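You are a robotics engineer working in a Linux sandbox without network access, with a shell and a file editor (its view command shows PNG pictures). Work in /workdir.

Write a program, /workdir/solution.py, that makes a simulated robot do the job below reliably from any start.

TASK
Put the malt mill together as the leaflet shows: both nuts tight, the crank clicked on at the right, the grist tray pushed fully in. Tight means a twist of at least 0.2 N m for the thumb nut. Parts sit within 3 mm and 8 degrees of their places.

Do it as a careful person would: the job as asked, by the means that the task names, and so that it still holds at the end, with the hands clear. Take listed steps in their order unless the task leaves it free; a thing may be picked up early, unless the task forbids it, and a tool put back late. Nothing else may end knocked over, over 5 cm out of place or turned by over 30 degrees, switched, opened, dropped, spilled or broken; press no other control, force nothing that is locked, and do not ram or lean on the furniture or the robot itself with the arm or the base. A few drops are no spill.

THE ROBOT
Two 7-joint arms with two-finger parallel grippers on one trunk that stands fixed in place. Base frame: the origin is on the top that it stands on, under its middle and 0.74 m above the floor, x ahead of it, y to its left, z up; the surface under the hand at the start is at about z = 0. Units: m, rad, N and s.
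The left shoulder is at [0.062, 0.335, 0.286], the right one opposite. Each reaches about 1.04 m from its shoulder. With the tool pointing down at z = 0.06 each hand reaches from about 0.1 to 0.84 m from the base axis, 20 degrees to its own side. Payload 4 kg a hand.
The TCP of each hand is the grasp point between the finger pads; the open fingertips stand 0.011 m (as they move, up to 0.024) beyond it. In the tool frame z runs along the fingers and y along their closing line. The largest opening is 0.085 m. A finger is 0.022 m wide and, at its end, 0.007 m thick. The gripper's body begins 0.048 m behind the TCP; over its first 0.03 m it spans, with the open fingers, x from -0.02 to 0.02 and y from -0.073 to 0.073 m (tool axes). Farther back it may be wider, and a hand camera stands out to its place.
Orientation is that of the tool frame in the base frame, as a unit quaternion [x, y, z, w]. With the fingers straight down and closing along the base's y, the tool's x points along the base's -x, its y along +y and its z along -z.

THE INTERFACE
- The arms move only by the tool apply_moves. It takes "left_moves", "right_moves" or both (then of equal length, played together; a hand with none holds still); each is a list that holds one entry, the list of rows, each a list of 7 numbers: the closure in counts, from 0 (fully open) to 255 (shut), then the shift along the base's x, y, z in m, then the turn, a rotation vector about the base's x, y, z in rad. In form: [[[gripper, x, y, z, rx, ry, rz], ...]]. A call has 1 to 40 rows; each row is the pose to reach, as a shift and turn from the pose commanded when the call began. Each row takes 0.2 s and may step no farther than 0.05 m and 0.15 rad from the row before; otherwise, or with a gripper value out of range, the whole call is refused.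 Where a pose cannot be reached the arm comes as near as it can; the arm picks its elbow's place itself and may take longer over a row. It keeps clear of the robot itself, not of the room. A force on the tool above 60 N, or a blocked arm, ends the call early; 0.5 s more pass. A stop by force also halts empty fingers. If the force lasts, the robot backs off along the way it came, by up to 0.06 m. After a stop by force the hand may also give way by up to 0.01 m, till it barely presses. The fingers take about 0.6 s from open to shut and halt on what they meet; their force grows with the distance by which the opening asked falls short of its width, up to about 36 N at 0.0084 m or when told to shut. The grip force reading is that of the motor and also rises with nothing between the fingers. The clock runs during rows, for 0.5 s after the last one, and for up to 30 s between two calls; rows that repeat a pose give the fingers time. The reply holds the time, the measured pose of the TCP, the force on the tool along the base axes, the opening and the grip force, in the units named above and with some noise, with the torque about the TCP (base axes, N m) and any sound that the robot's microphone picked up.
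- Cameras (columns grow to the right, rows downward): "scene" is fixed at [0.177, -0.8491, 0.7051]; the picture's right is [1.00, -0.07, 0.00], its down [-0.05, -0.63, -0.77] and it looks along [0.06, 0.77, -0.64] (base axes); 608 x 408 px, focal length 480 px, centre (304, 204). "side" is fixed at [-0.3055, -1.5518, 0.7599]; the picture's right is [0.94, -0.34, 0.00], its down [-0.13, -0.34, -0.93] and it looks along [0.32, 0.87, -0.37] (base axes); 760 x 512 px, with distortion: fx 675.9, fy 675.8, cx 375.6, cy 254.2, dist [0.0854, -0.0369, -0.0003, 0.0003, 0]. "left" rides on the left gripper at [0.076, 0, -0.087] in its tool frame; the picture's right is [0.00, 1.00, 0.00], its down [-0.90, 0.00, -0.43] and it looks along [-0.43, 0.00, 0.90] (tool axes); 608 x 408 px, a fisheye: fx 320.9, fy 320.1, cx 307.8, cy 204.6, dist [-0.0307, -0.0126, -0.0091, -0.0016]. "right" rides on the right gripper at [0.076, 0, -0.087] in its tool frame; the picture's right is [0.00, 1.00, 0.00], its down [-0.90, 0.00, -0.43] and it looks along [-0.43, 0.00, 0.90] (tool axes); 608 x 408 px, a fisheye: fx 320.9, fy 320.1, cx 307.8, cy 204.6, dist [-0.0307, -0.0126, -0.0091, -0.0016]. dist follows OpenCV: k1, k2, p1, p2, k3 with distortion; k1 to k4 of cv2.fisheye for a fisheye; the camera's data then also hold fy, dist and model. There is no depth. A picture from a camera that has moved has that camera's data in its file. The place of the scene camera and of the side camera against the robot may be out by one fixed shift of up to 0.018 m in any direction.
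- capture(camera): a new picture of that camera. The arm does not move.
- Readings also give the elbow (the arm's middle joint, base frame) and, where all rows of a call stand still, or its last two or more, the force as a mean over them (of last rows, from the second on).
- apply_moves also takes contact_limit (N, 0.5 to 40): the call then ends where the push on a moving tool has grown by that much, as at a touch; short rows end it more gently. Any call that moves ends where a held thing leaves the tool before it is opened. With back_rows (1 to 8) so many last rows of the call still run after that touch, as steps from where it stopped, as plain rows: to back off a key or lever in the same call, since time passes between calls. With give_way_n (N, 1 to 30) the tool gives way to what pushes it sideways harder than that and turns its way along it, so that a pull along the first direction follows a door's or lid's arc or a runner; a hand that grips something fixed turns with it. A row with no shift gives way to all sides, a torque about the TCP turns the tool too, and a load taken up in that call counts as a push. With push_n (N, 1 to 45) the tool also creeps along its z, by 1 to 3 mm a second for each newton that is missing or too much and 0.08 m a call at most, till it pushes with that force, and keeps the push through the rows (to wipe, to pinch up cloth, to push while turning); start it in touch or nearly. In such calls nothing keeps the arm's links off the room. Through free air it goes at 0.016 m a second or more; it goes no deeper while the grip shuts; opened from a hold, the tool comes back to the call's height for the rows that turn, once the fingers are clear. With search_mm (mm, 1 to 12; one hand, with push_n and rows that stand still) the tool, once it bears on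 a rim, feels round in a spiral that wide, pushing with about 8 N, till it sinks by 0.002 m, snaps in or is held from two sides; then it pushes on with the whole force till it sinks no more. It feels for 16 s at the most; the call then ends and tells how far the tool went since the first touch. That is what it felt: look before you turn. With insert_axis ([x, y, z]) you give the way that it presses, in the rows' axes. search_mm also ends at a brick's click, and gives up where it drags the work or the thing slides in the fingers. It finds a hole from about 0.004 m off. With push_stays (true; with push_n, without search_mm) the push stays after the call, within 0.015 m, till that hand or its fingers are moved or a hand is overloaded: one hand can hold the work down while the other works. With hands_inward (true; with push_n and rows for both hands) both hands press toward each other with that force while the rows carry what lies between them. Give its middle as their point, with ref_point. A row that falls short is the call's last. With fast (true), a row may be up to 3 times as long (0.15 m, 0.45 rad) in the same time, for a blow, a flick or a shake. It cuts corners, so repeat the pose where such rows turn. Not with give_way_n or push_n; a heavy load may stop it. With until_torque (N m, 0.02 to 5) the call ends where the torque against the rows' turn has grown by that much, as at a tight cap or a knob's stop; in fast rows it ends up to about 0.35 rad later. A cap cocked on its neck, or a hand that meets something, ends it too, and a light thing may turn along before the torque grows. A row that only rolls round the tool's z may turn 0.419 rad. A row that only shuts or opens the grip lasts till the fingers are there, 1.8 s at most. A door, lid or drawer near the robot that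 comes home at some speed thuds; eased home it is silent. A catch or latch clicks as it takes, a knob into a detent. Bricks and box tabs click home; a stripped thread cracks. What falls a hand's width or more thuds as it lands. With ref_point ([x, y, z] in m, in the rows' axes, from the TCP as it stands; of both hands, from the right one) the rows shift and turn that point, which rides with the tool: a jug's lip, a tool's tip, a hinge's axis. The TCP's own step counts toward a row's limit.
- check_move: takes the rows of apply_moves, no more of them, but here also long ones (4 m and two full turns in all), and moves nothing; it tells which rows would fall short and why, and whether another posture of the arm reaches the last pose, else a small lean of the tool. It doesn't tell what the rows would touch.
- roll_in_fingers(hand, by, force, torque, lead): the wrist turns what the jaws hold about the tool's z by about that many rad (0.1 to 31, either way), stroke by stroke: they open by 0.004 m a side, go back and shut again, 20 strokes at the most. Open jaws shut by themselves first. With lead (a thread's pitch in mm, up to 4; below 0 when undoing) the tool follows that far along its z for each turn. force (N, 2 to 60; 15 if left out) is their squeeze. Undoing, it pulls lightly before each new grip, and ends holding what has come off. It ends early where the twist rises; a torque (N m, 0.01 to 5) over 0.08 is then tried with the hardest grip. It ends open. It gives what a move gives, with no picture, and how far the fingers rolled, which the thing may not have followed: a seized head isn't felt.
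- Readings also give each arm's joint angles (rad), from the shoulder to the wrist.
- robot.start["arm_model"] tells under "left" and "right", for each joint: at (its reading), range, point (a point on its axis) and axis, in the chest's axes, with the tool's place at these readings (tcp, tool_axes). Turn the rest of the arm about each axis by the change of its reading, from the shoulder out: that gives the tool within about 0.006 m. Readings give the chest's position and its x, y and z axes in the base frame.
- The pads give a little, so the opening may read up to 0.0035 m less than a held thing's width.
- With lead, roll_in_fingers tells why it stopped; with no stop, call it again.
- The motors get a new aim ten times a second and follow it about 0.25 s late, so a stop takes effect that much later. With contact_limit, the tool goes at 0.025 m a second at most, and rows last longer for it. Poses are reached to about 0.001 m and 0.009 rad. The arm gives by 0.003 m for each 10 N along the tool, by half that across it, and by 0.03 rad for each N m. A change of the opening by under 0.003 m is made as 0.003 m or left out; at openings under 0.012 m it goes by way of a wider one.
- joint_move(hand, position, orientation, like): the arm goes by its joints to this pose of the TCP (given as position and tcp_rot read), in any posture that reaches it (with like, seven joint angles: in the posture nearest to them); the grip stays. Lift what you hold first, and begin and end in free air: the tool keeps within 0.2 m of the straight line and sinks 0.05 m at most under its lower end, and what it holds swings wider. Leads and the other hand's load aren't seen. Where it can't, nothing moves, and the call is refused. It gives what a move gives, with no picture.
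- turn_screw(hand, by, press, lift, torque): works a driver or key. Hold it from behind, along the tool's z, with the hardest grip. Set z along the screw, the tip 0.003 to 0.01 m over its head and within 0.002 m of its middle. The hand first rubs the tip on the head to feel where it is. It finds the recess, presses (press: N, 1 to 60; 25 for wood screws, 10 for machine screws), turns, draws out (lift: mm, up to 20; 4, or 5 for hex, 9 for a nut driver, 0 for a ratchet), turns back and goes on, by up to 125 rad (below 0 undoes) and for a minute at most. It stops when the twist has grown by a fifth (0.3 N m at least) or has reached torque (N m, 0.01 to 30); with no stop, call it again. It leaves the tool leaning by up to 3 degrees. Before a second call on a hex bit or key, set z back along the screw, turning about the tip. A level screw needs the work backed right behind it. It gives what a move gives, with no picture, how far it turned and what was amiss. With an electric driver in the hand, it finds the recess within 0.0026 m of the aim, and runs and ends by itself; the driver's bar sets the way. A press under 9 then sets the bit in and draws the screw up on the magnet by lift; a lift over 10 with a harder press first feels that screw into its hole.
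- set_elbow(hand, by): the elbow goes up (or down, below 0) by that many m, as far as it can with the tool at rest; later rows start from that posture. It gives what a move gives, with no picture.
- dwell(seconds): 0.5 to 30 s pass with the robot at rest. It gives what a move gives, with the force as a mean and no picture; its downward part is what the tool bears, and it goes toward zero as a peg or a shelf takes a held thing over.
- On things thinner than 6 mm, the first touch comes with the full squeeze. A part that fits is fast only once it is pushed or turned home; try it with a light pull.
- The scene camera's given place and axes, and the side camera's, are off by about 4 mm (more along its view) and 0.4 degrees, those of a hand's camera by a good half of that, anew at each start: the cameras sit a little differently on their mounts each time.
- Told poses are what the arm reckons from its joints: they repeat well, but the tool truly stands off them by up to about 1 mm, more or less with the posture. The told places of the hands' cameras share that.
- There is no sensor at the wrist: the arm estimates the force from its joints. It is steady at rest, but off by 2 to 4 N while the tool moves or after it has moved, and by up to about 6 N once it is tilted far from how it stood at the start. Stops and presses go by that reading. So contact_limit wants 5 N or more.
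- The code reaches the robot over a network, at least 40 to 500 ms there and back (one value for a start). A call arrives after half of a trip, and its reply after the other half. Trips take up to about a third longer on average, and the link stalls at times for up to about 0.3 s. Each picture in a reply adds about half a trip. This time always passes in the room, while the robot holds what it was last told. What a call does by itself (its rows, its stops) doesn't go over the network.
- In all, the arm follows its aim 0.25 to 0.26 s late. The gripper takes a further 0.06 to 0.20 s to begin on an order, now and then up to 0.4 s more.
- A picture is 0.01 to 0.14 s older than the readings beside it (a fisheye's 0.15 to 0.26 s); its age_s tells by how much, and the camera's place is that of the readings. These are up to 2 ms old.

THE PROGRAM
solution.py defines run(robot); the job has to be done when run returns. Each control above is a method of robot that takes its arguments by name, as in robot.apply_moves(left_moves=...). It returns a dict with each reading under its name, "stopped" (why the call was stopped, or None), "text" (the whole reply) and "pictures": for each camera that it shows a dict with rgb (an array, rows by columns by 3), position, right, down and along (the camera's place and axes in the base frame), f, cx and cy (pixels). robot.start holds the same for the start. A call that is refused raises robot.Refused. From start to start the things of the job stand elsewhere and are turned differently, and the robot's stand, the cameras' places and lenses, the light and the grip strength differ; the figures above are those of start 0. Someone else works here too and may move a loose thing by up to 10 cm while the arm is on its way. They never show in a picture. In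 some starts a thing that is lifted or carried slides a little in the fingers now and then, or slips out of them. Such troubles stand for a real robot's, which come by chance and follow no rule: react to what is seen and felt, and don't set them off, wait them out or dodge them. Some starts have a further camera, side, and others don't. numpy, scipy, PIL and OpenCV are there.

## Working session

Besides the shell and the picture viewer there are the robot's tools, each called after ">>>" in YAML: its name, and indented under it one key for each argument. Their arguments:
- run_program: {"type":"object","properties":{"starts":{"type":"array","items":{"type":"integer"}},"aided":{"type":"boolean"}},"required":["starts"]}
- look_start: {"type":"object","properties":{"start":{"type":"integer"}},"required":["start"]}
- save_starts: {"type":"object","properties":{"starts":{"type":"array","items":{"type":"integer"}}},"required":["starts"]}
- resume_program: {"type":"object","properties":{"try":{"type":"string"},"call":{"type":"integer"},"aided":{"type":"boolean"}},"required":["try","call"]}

Start 0 reads:
t: 0.0
left_position: [0.4552, 0.0665, 0.3718]
left_tcp_rot: [0.001, 1.0, 0.0, 0.0]
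left_force: [0.0, 0.0, 0.0]
left_ft_torque: [0.0, 0.0, 0.0]
left_width: 0.0852
left_grip_force: 0.0
left_joint angles: [0.422, 0.407, -0.274, 1.152, 0.108, 1.595, 2.471]
left_elbow: [0.2131, 0.2668, 0.6729]
right_position: [0.3699, -0.2737, 0.3769]
right_tcp_rot: [0.001, 1.0, 0.0, 0.001]
right_force: [0.0, 0.0, 0.0]
right_ft_torque: [0.0, 0.0, 0.0]
right_width: 0.0852
right_grip_force: 0.1
right_joint angles: [1.997, -0.461, 1.255, 1.66, 0.438, 1.628, 2.393]
right_elbow: [0.1438, -0.491, 0.6649]
chest position: [0.0, 0.0002, 0.2859]
chest axes: [[1.0, -0.0004, 0.0], [0.0004, 1.0, 0.0], [0.0, 0.0, 1.0]]
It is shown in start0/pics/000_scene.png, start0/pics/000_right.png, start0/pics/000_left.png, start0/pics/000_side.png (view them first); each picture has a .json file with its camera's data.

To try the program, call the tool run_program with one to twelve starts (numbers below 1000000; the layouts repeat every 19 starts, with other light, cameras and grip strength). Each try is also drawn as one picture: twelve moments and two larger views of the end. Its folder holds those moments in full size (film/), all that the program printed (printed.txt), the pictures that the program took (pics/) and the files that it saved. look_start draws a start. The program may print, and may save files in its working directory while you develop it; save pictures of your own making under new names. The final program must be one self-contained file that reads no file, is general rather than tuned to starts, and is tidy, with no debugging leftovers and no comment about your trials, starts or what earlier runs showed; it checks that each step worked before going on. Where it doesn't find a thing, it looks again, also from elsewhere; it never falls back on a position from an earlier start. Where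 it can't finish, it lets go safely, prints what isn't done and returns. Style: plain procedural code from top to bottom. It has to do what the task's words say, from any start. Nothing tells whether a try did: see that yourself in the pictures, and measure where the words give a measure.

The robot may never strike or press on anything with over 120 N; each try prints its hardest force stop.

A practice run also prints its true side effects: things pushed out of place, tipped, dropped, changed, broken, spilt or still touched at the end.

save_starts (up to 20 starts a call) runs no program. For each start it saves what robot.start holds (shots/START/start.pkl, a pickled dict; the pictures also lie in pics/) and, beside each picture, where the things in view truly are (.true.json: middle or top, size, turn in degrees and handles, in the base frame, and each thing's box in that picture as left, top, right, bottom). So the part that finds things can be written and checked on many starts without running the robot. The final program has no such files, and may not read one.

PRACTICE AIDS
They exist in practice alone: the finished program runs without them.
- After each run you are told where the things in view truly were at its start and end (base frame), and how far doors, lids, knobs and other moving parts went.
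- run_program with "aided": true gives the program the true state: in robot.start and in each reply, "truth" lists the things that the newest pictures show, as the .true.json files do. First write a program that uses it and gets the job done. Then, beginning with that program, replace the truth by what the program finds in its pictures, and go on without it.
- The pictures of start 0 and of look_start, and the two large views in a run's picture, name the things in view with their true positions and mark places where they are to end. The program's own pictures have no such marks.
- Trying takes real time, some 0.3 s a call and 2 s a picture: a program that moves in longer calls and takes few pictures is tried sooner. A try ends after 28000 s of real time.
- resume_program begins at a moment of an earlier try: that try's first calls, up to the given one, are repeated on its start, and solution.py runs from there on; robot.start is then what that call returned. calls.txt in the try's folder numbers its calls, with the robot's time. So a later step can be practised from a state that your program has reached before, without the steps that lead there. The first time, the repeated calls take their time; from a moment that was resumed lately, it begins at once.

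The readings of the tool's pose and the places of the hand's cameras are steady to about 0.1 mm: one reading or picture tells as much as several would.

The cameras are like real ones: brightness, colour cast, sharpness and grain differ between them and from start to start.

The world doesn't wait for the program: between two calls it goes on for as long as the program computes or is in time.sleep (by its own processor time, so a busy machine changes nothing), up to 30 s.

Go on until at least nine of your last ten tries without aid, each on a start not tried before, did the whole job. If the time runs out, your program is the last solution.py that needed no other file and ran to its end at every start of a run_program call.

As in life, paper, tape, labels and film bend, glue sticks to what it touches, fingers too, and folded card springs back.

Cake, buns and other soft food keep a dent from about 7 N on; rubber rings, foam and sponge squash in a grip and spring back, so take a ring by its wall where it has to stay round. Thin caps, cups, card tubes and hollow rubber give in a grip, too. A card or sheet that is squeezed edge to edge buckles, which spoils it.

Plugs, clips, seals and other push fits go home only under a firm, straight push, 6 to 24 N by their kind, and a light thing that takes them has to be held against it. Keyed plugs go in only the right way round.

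```bash
cd /workdir; ls -laR . | head -50; cat start0/pics/*.json
```

```text
.:
total 16
drwxr-xr-x  4 agent agent 4096 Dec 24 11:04 .
drwxr-xr-x 22 root  root  4096 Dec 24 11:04 ..
drwxr-xr-x  2 agent agent 4096 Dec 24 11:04 pics
drwxr-xr-x  3 agent agent 4096 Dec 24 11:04 start0

./pics:
total 8
drwxr-xr-x 2 agent agent 4096 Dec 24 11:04 .
drwxr-xr-x 4 agent agent 4096 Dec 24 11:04 ..

./start0:
total 12
drwxr-xr-x 3 agent agent 4096 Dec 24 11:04 .
drwxr-xr-x 4 agent agent 4096 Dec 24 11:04 ..
drwxr-xr-x 2 agent agent 4096 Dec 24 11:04 pics

./start0/pics:
total 1684
drwxr-xr-x 2 agent agent   4096 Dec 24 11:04 .
drwxr-xr-x 3 agent agent   4096 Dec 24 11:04 ..
-rw-r--r-- 1 agent agent    272 Jan  1  1970 000_left.json
-rw-r--r-- 1 agent agent 342306 Jan  1  1970 000_left.png
-rw-r--r-- 1 agent agent    270 Jan  1  1970 000_right.json
-rw-r--r-- 1 agent agent 364642 Jan  1  1970 000_right.png
-rw-r--r-- 1 agent agent    198 Jan  1  1970 000_scene.json
-rw-r--r-- 1 agent agent 414256 Jan  1  1970 000_scene.png
-rw-r--r-- 1 agent agent    277 Jan  1  1970 000_side.json
-rw-r--r-- 1 agent agent 568061 Jan  1  1970 000_side.png
{"position": [0.3788, 0.067, 0.4586], "right": [-0.0007, 1.0, -0.0003], "down": [0.9027, 0.0008, 0.4302], "along": [0.4302, -0.0, -0.9027], "f": 320.9, "cx": 307.8, "cy": 204.6, "fy": 320.1, "dist": [-0.0307, -0.0126, -0.0091, -0.0016], "model": "fisheye", "age_s": 0.199}{"position": [0.2948, -0.2733, 0.4638], "right": [-0.0001, 1.0, 0.0003], "down": [0.9024, 0.0, 0.431], "along": [0.431, 0.0004, -0.9024], "f": 320.9, "cx": 307.8, "cy": 204.6, "fy": 320.1, "dist": [-0.0307, -0.0126, -0.0091, -0.0016], "model": "fisheye", "age_s": 0.193}{"position": [0.177, -0.8491, 0.7051], "right": [0.9974, -0.0715, 0.0], "down": [-0.0454, -0.6338, -0.7722], "along":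 [0.0552, 0.7702, -0.6354], "f": 480.3, "cx": 304.0, "cy": 204.0, "age_s": 0.037}{"position": [-0.3055, -1.5518, 0.7599], "right": [0.9391, -0.3438, 0.0], "down": [-0.1255, -0.3429, -0.9309], "along": [0.32, 0.8742, -0.3652], "f": 675.9, "cx": 375.6, "cy": 254.2, "fy": 675.8, "dist": [0.0854, -0.0369, -0.0003, 0.0003, 0], "model": "radial", "age_s": 0.041}
```

View /workdir/start0/pics/000_scene.png

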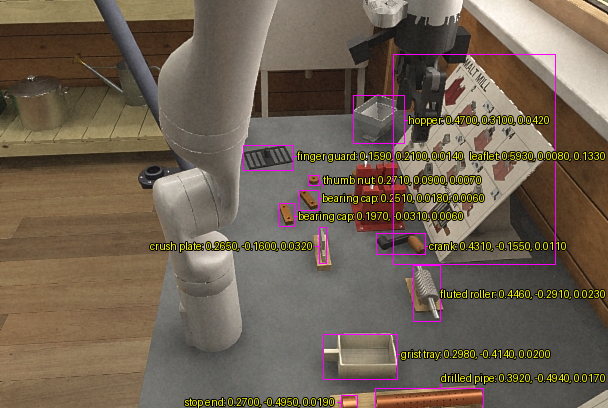

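View /workdir/start0/pics/000_right.png

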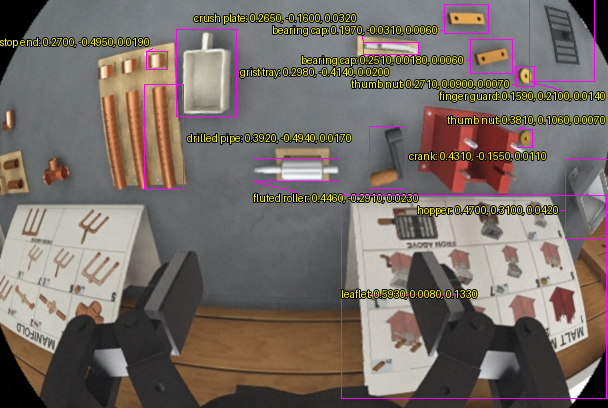

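View /workdir/start0/pics/000_left.png

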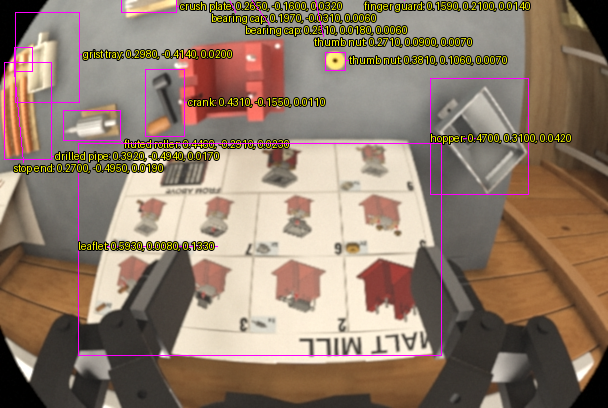

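View /workdir/start0/pics/000_side.png

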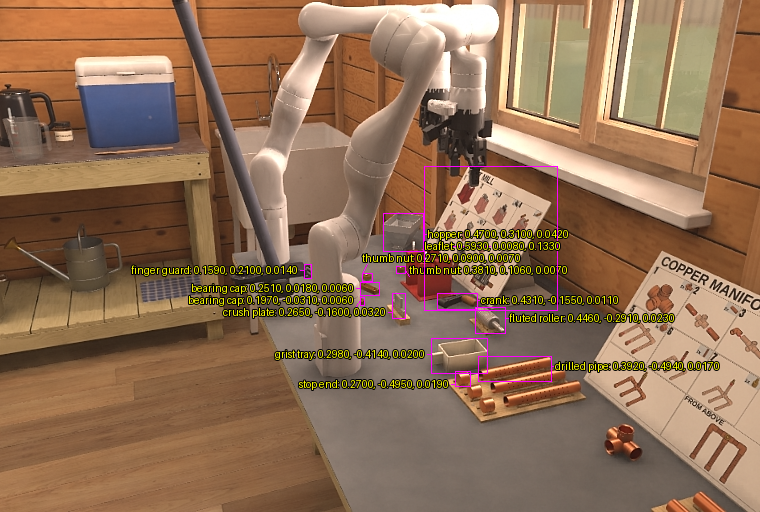

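>>> save_starts:
  starts: [0,1,2,3,4,5,6,7,8,9,10,11,12,13,14,15,16,17,18]

```text
shots/0: start.pkl, pics/000_scene.true.json, pics/000_right.true.json, pics/000_left.true.json, pics/000_side.true.json
shots/1: start.pkl, pics/000_scene.true.json, pics/000_right.true.json, pics/000_left.true.json, pics/000_side.true.json
shots/2: start.pkl, pics/000_scene.true.json, pics/000_right.true.json, pics/000_left.true.json, pics/000_side.true.json
shots/3: start.pkl, pics/000_scene.true.json, pics/000_right.true.json, pics/000_left.true.json, pics/000_side.true.json
shots/4: start.pkl, pics/000_scene.true.json, pics/000_right.true.json, pics/000_left.true.json, pics/000_side.true.json
shots/5: start.pkl, pics/000_scene.true.json, pics/000_right.true.json, pics/000_left.true.json, pics/000_side.true.json
shots/6: start.pkl, pics/000_scene.true.json, pics/000_right.true.json, pics/000_left.true.json, pics/000_side.true.json
shots/7: start.pkl, pics/000_scene.true.json, pics/000_right.true.json, pics/000_left.true.json, pics/000_side.true.json
shots/8: start.pkl, pics/000_scene.true.json, pics/000_right.true.json, pics/000_left.true.json, pics/000_side.true.json
shots/9: start.pkl, pics/000_scene.true.json, pics/000_right.true.json, pics/000_left.true.json, pics/000_side.true.json
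shots/10: start.pkl, pics/000_scene.true.json, pics/000_right.true.json, pics/000_left.true.json, pics/000_side.true.json
shots/11: start.pkl, pics/000_scene.true.json, pics/000_right.true.json, pics/000_left.true.json, pics/000_side.true.json
shots/12: start.pkl, pics/000_scene.true.json, pics/000_right.true.json, pics/000_left.true.json, pics/000_side.true.json
shots/13: start.pkl, pics/000_scene.true.json, pics/000_right.true.json, pics/000_left.true.json, pics/000_side.true.json
shots/14: start.pkl, pics/000_scene.true.json, pics/000_right.true.json, pics/000_left.true.json, pics/000_side.true.json
shots/15: start.pkl, pics/000_scene.true.json, pics/000_right.true.json, pics/000_left.true.json, pics/000_side.true.json
shots/16: start.pkl, pics/000_scene.true.json, pics/000_right.true.json, pics/000_left.true.json, pics/000_side.true.json
shots/17: start.pkl, pics/000_scene.true.json, pics/000_right.true.json, pics/000_left.true.json, pics/000_side.true.json
shots/18: start.pkl, pics/000_scene.true.json, pics/000_right.true.json, pics/000_left.true.json, pics/000_side.true.json
```

```bash
cd /workdir; nproc; free -g; python3 -c "import cv2, scipy, numpy, sys; print(cv2.__version__, scipy.__version__, numpy.__version__, sys.version)"; pip list 2>/dev/null
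```

```text
2
               total        used        free      shared  buff/cache   available
Mem:               3           0           3           0           0           3
Swap:              0           0           0
4.12.0 1.16.1 2.3.5 3.13.15 (main, Aug  5 2026, 12:25:43) [GCC 15.3.0]
```

```bash
cd /workdir; ls shots/0 shots/0/pics; for c in scene right left side; do echo $c; cat shots/0/pics/000_$c.true.json; echo; done; python3 -c "
import pickle
d=pickle.load(open('shots/0/start.pkl','rb'))
for k,v in d.items():
    if k=='pictures':
        for c,p in v.items(): print(c,{a:(b if a!='rgb' else b.shape) for a,b in p.items()})
    else: print(k,repr(v))
"
```

```text
shots/0:
pics
start.pkl

shots/0/pics:
000_left.json
000_left.png
000_left.true.json
000_right.json
000_right.png
000_right.true.json
000_scene.json
000_scene.png
000_scene.true.json
000_side.json
000_side.png
000_side.true.json
scene
{"time_s": 0.0, "things": [{"name": "fluted roller", "centre": [0.446, -0.291, 0.023], "size": [0.034, 0.034, 0.126], "yaw": 180.0, "tilt": 90, "foot_top_z": [0.005, 0.041], "box": [413, 265, 440, 321]}, {"name": "crush plate", "centre": [0.265, -0.16, 0.032], "size": [0.071, 0.006, 0.056], "yaw": -90.0, "tilt": 0, "foot_top_z": [0.004, 0.06], "box": [319, 227, 326, 263]}, {"name": "bearing cap", "centre": [0.197, -0.031, 0.006], "size": [0.018, 0.062, 0.012], "yaw": -168.0, "tilt": 0, "foot_top_z": [0.0, 0.012], "box": [279, 203, 294, 226]}, {"name": "bearing cap", "centre": [0.251, 0.018, 0.006], "size": [0.018, 0.062, 0.012], "yaw": 22.0, "tilt": 0, "foot_top_z": [0.0, 0.012], "box": [299, 190, 318, 210]}, {"name": "hopper", "centre": [0.47, 0.31, 0.042], "size": [0.124, 0.09, 0.084], "yaw": 47.0, "tilt": 0, "foot_top_z": [0.0, 0.084], "box": [353, 95, 404, 143]},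 {"name": "finger guard", "centre": [0.159, 0.21, 0.014], "size": [0.116, 0.082, 0.028], "yaw": -167.0, "tilt": 0, "foot_top_z": [0.0, 0.028], "box": [243, 145, 293, 170]}, {"name": "grist tray", "centre": [0.298, -0.414, 0.02], "size": [0.059, 0.115, 0.04], "yaw": -94.0, "tilt": 0, "foot_top_z": [0.0, 0.04], "box": [323, 334, 397, 379]}, {"name": "thumb nut", "centre": [0.271, 0.09, 0.007], "size": [0.025, 0.025, 0.014], "yaw": 48.0, "tilt": 0, "foot_top_z": [0.0, 0.014], "box": [308, 175, 319, 185]}, {"name": "thumb nut", "centre": [0.381, 0.106, 0.007], "size": [0.025, 0.025, 0.014], "yaw": 142.0, "tilt": 0, "foot_top_z": [0.0, 0.014]}, {"name": "crank", "centre": [0.431, -0.155, 0.011], "size": [0.082, 0.022, 0.063], "yaw": 18.0, "tilt": 90, "foot_top_z": [0.0, 0.022], "box": [376, 233, 425, 254]}, {"name": "leaflet", "centre": [0.593, 0.008, 0.133], "size": [0.42, 0.193, 0.265], "yaw": -89.0, "tilt": 0, "foot_top_z": [0.0, 0.265], "box": [393, 54, 555, 264]}, {"name": "drilled pipe", "centre": [0.392, -0.494, 0.017], "size": [0.022, 0.022, 0.16], "yaw": -90.0, "tilt": 90, "foot_top_z": [0.005, 0.029], "box": [375, 388, 483, 408]}, {"name": "stop end", "centre": [0.27, -0.495, 0.019], "size": [0.026, 0.026, 0.02], "yaw": -90.0, "tilt": 90, "foot_top_z": [0.006, 0.032], "box": [341, 395, 357, 408]}]}
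right
{"time_s": 0.0, "things": [{"name": "fluted roller", "centre": [0.446, -0.291, 0.023], "size": [0.034, 0.034, 0.126], "yaw": 180.0, "tilt": 90, "foot_top_z": [0.005, 0.041], "box": [253, 158, 339, 181]}, {"name": "crush plate", "centre": [0.265, -0.16, 0.032], "size": [0.071, 0.006, 0.056], "yaw": -90.0, "tilt": 0, "foot_top_z": [0.004, 0.06], "box": [363, 42, 418, 54]}, {"name": "bearing cap", "centre": [0.197, -0.031, 0.006], "size": [0.018, 0.062, 0.012], "yaw": -168.0, "tilt": 0, "foot_top_z": [0.0, 0.012], "box": [444, 4, 488, 33]}, {"name": "bearing cap", "centre": [0.251, 0.018, 0.006], "size": [0.018, 0.062, 0.012], "yaw": 22.0, "tilt": 0, "foot_top_z": [0.0, 0.012], "box": [470, 39, 512, 73]}, {"name": "hopper", "centre": [0.47, 0.31, 0.042], "size": [0.124, 0.09, 0.084], "yaw": 47.0, "tilt": 0, "foot_top_z": [0.0, 0.084], "box": [565, 159, 610, 238]}, {"name": "finger guard", "centre": [0.159, 0.21, 0.014], "size": [0.116, 0.082, 0.028], "yaw": -167.0, "tilt": 0, "foot_top_z": [0.0, 0.028], "box": [529, -11, 594, 81]}, {"name": "grist tray", "centre": [0.298, -0.414, 0.02], "size": [0.059, 0.115, 0.04], "yaw": -94.0, "tilt": 0, "foot_top_z": [0.0, 0.04], "box": [176, 29, 236, 116]}, {"name": "thumb nut", "centre": [0.271, 0.09, 0.007], "size": [0.025, 0.025, 0.014], "yaw": 48.0, "tilt": 0, "foot_top_z": [0.0, 0.014], "box": [516, 66, 534, 86]}, {"name": "thumb nut", "centre": [0.381, 0.106, 0.007], "size": [0.025, 0.025, 0.014], "yaw": 142.0, "tilt": 0, "foot_top_z": [0.0, 0.014], "box": [517, 129, 532, 147]}, {"name": "crank", "centre": [0.431, -0.155, 0.011], "size": [0.082, 0.022, 0.063], "yaw": 18.0, "tilt": 90, "foot_top_z": [0.0, 0.022], "box": [369, 126, 405, 188]}, {"name": "leaflet", "centre": [0.593, 0.008, 0.133], "size": [0.42, 0.193, 0.265],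 "yaw": -89.0, "tilt": 0, "foot_top_z": [0.0, 0.265], "box": [341, 195, 606, 398]}, {"name": "drilled pipe", "centre": [0.392, -0.494, 0.017], "size": [0.022, 0.022, 0.16], "yaw": -90.0, "tilt": 90, "foot_top_z": [0.005, 0.029], "box": [144, 84, 183, 189]}, {"name": "stop end", "centre": [0.27, -0.495, 0.019], "size": [0.026, 0.026, 0.02], "yaw": -90.0, "tilt": 90, "foot_top_z": [0.006, 0.032], "box": [146, 51, 167, 69]}]}
left
{"time_s": 0.0, "things": [{"name": "fluted roller", "centre": [0.446, -0.291, 0.023], "size": [0.034, 0.034, 0.126], "yaw": 180.0, "tilt": 90, "foot_top_z": [0.005, 0.041], "box": [63, 110, 120, 140]}, {"name": "crush plate", "centre": [0.265, -0.16, 0.032], "size": [0.071, 0.006, 0.056], "yaw": -90.0, "tilt": 0, "foot_top_z": [0.004, 0.06], "box": [121, -13, 176, 12]}, {"name": "bearing cap", "centre": [0.197, -0.031, 0.006], "size": [0.018, 0.062, 0.012], "yaw": -168.0, "tilt": 0, "foot_top_z": [0.0, 0.012], "box": [211, -62, 260, -38]}, {"name": "bearing cap", "centre": [0.251, 0.018, 0.006], "size": [0.018, 0.062, 0.012], "yaw": 22.0, "tilt": 0, "foot_top_z": [0.0, 0.012], "box": [245, -38, 293, -9]}, {"name": "hopper", "centre": [0.47, 0.31, 0.042], "size": [0.124, 0.09, 0.084], "yaw": 47.0, "tilt": 0, "foot_top_z": [0.0, 0.084], "box": [430, 78, 528, 194]}, {"name": "finger guard", "centre": [0.159, 0.21, 0.014], "size": [0.116, 0.082, 0.028], "yaw": -167.0, "tilt": 0, "foot_top_z": [0.0, 0.028], "box": [364, -100, 444, -24]}, {"name": "grist tray", "centre": [0.298, -0.414, 0.02], "size": [0.059, 0.115, 0.04], "yaw": -94.0, "tilt": 0, "foot_top_z": [0.0, 0.04], "box": [15, 12, 79, 102]}, {"name": "thumb nut", "centre": [0.271, 0.09, 0.007], "size": [0.025, 0.025, 0.014], "yaw": 48.0, "tilt": 0, "foot_top_z": [0.0, 0.014], "box": [314, -22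, 333, -5]}, {"name": "thumb nut", "centre": [0.381, 0.106, 0.007], "size": [0.025, 0.025, 0.014], "yaw": 142.0, "tilt": 0, "foot_top_z": [0.0, 0.014], "box": [325, 52, 345, 70]}, {"name": "crank", "centre": [0.431, -0.155, 0.011], "size": [0.082, 0.022, 0.063], "yaw": 18.0, "tilt": 90, "foot_top_z": [0.0, 0.022], "box": [145, 69, 184, 136]}, {"name": "leaflet", "centre": [0.593, 0.008, 0.133], "size": [0.42, 0.193, 0.265], "yaw": -89.0, "tilt": 0, "foot_top_z": [0.0, 0.265], "box": [78, 143, 441, 355]}, {"name": "drilled pipe", "centre": [0.392, -0.494, 0.017], "size": [0.022, 0.022, 0.16], "yaw": -90.0, "tilt": 90, "foot_top_z": [0.005, 0.029], "box": [4, 62, 51, 159]}, {"name": "stop end", "centre": [0.27, -0.495, 0.019], "size": [0.026, 0.026, 0.02], "yaw": -90.0, "tilt": 90, "foot_top_z": [0.006, 0.032], "box": [14, 47, 32, 71]}]}
side
{"time_s": 0.0, "things": [{"name": "fluted roller", "centre": [0.446, -0.291, 0.023], "size": [0.034, 0.034, 0.126], "yaw": 180.0, "tilt": 90, "foot_top_z": [0.005, 0.041], "box": [475, 307, 505, 333]}, {"name": "crush plate", "centre": [0.265, -0.16, 0.032], "size": [0.071, 0.006, 0.056], "yaw": -90.0, "tilt": 0, "foot_top_z": [0.004, 0.06], "box": [392, 293, 405, 318]}, {"name": "bearing cap", "centre": [0.197, -0.031, 0.006], "size": [0.018, 0.062, 0.012], "yaw": -168.0, "tilt": 0, "foot_top_z": [0.0, 0.012], "box": [360, 297, 364, 305]}, {"name": "bearing cap", "centre": [0.251, 0.018, 0.006], "size": [0.018, 0.062, 0.012], "yaw": 22.0, "tilt": 0, "foot_top_z": [0.0, 0.012], "box": [360, 282, 379, 295]}, {"name": "hopper", "centre": [0.47, 0.31, 0.042], "size": [0.124, 0.09, 0.084], "yaw": 47.0, "tilt": 0, "foot_top_z": [0.0, 0.084], "box": [383, 213, 423, 251]}, {"name": "finger guard", "centre": [0.159, 0.21, 0.014], "size": [0.116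, 0.082, 0.028], "yaw": -167.0, "tilt": 0, "foot_top_z": [0.0, 0.028], "box": [304, 264, 311, 278]}, {"name": "grist tray", "centre": [0.298, -0.414, 0.02], "size": [0.059, 0.115, 0.04], "yaw": -94.0, "tilt": 0, "foot_top_z": [0.0, 0.04], "box": [431, 338, 487, 373]}, {"name": "thumb nut", "centre": [0.271, 0.09, 0.007], "size": [0.025, 0.025, 0.014], "yaw": 48.0, "tilt": 0, "foot_top_z": [0.0, 0.014], "box": [362, 273, 372, 281]}, {"name": "thumb nut", "centre": [0.381, 0.106, 0.007], "size": [0.025, 0.025, 0.014], "yaw": 142.0, "tilt": 0, "foot_top_z": [0.0, 0.014], "box": [396, 266, 405, 273]}, {"name": "crank", "centre": [0.431, -0.155, 0.011], "size": [0.082, 0.022, 0.063], "yaw": 18.0, "tilt": 90, "foot_top_z": [0.0, 0.022], "box": [437, 293, 477, 309]}, {"name": "leaflet", "centre": [0.593, 0.008, 0.133], "size": [0.42, 0.193, 0.265], "yaw": -89.0, "tilt": 0, "foot_top_z": [0.0, 0.265], "box": [424, 166, 557, 310]}, {"name": "drilled pipe", "centre": [0.392, -0.494, 0.017], "size": [0.022, 0.022, 0.16], "yaw": -90.0, "tilt": 90, "foot_top_z": [0.005, 0.029], "box": [478, 356, 551, 381]}, {"name": "stop end", "centre": [0.27, -0.495, 0.019], "size": [0.026, 0.026, 0.02], "yaw": -90.0, "tilt": 90, "foot_top_z": [0.006, 0.032], "box": [455, 371, 470, 386]}]}
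stopped None
text 't: 0.0\nleft_position: [0.4552, 0.0665, 0.3718]\nleft_tcp_rot: [0.001, 1.0, 0.0, 0.0]\nleft_force: [0.0, 0.0, 0.0]\nleft_ft_torque: [0.0, 0.0, 0.0]\nleft_width: 0.0852\nleft_grip_force: 0.0\nleft_joint angles: [0.422, 0.407, -0.274, 1.152, 0.108, 1.595, 2.471]\nleft_elbow: [0.2131, 0.2668, 0.6729]\nright_position: [0.3699, -0.2737, 0.3769]\nright_tcp_rot: [0.001, 1.0, 0.0, 0.001]\nright_force: [0.0, 0.0, 0.0]\nright_ft_torque: [0.0, 0.0, 0.0]\nright_width: 0.0852\nright_grip_force: 0.1\nright_joint angles: [1.997, -0.461, 1.255, 1.66, 0.438, 1.628, 2.393]\nright_elbow: [0.1438, -0.491, 0.6649]\nchest position: [0.0, 0.0002, 0.2859]\nchest axes: [[1.0, -0.0004, 0.0], [0.0004, 1.0, 0.0], [0.0, 0.0, 1.0]]'
t 0.0
left_position [0.4552, 0.0665, 0.3718]
left_tcp_rot [0.001, 1.0, 0.0, 0.0]
left_force [0.0, 0.0, 0.0]
left_ft_torque [0.0, 0.0, 0.0]
left_width 0.0852
left_grip_force 0.0
left_joint angles [0.422, 0.407, -0.274, 1.152, 0.108, 1.595, 2.471]
left_elbow [0.2131, 0.2668, 0.6729]
right_position [0.3699, -0.2737, 0.3769]
right_tcp_rot [0.001, 1.0, 0.0, 0.001]
right_force [0.0, 0.0, 0.0]
right_ft_torque [0.0, 0.0, 0.0]
right_width 0.0852
right_grip_force 0.1
right_joint angles [1.997, -0.461, 1.255, 1.66, 0.438, 1.628, 2.393]
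right_elbow [0.1438, -0.491, 0.6649]
chest position [0.0, 0.0002, 0.2859]
chest axes [[1.0, -0.0004, 0.0], [0.0004, 1.0, 0.0], [0.0, 0.0, 1.0]]
scene {'position': array([ 0.177 , -0.8491,  0.7051]), 'right': array([ 0.9974, -0.0715,  0.    ]), 'down': array([-0.0454, -0.6338, -0.7722]), 'along': array([ 0.0552,  0.7702, -0.6354]), 'f': 480.3, 'cx': 304.0, 'cy': 204.0, 'age_s': 0.037, 'rgb': (408, 608, 3)}
right {'position': array([ 0.2948, -0.2733,  0.4638]), 'right': array([-1.e-04,  1.e+00,  3.e-04]), 'down': array([0.9024, 0.    , 0.431 ]), 'along': array([ 4.310e-01,  4.000e-04, -9.024e-01]), 'f': 320.9, 'cx': 307.8, 'cy': 204.6, 'fy': 320.1, 'dist': array([-0.0307, -0.0126, -0.0091, -0.0016]), 'model': 'fisheye', 'age_s': 0.193, 'rgb': (408, 608, 3)}
left {'position': array([0.3788, 0.067 , 0.4586]), 'right': array([-7.e-04,  1.e+00, -3.e-04]), 'down': array([9.027e-01, 8.000e-04, 4.302e-01]), 'along': array([ 0.4302, -0.    , -0.9027]), 'f': 320.9, 'cx': 307.8, 'cy': 204.6, 'fy': 320.1, 'dist': array([-0.0307, -0.0126, -0.0091, -0.0016]), 'model': 'fisheye', 'age_s': 0.199, 'rgb': (408, 608, 3)}
side {'position': array([-0.3055, -1.5518,  0.7599]), 'right': array([ 0.9391, -0.3438,  0.    ]), 'down': array([-0.1255, -0.3429, -0.9309]), 'along': array([ 0.32  ,  0.8742, -0.3652]), 'f': 675.9, 'cx': 375.6, 'cy': 254.2, 'fy': 675.8, 'dist': array([ 0.0854, -0.0369, -0.0003,  0.0003,  0.    ]), 'model': 'radial', 'age_s': 0.041, 'rgb': (512, 760, 3)}
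arm_model {'left': {'at': [0.42167, 0.40736, -0.27367, 1.15227, 0.10734, 1.59523, 2.47104], 'range': [[-3.05433, 3.05433], [-2.19911, 2.19911], [-3.05433, 3.05433], [0.03491, 2.53073], [-3.05433, 3.05433], [-2.04204, 2.04204], [-3.05433, 3.05433]], 'point': [[0.06, 0.33, -0.1283], [0.0622, 0.3349, 0.0], [0.1409, 0.3066, 0.1932], [0.213, 0.2675, 0.387], [0.3722, 0.133, 0.3929], [0.455, 0.067, 0.3955], [0.4549, 0.0669, 0.228]], 'axis': [[0.0, 0.0, -1.0], [0.4092, 0.9124, 0.0], [0.3615, -0.1621, 0.9182], [0.6204, 0.7769, -0.1071], [0.7828, -0.6217, 0.0246], [0.6219, 0.7831, 0.0001], [0.0001, 0.0, -1.0]], 'slides': [False, False, False, False, False, False, False], 'tcp': [0.4549, 0.0669, 0.086], 'tool_axes': [[-1.0, 0.0006, -0.0001], [0.0006, 1.0, 0.0], [0.0001, 0.0, -1.0]]}, 'right': {'at': [1.99631, -0.46077, 1.25542, 1.65946, 0.43738, 1.62787, 2.39267], 'range': [[-3.05433, 3.05433], [-2.19911, 2.19911], [-3.05433, 3.05433], [0.03491, 2.53073], [-3.05433, 3.05433], [-2.04204, 2.04204], [-3.05433, 3.05433]], 'point': [[0.06, -0.33, -0.1283], [0.0649, -0.3278, 0.0], [0.1093, -0.4103, 0.1885], [0.1439, -0.4914, 0.3796], [0.2924, -0.3458, 0.3944], [0.3698, -0.2738, 0.4006], [0.3699, -0.2736, 0.2331]], 'axis': [[0.0, 0.0, 1.0], [-0.9109, -0.4127, 0.0], [-0.1835, 0.4049, -0.8957], [-0.634, 0.6476, 0.4227], [-0.7321, -0.6787, -0.0581], [-0.6799, 0.7333, -0.0003], [-0.001, -0.0005, 1.0]], 'slides': [False, False, False, False, False, False, False], 'tcp': [0.37, -0.2735, 0.0911], 'tool_axes': [[-1.0, 0.0013, -0.001], [0.0013, 1.0, 0.0005], [0.001, 0.0005, -1.0]]}}
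```

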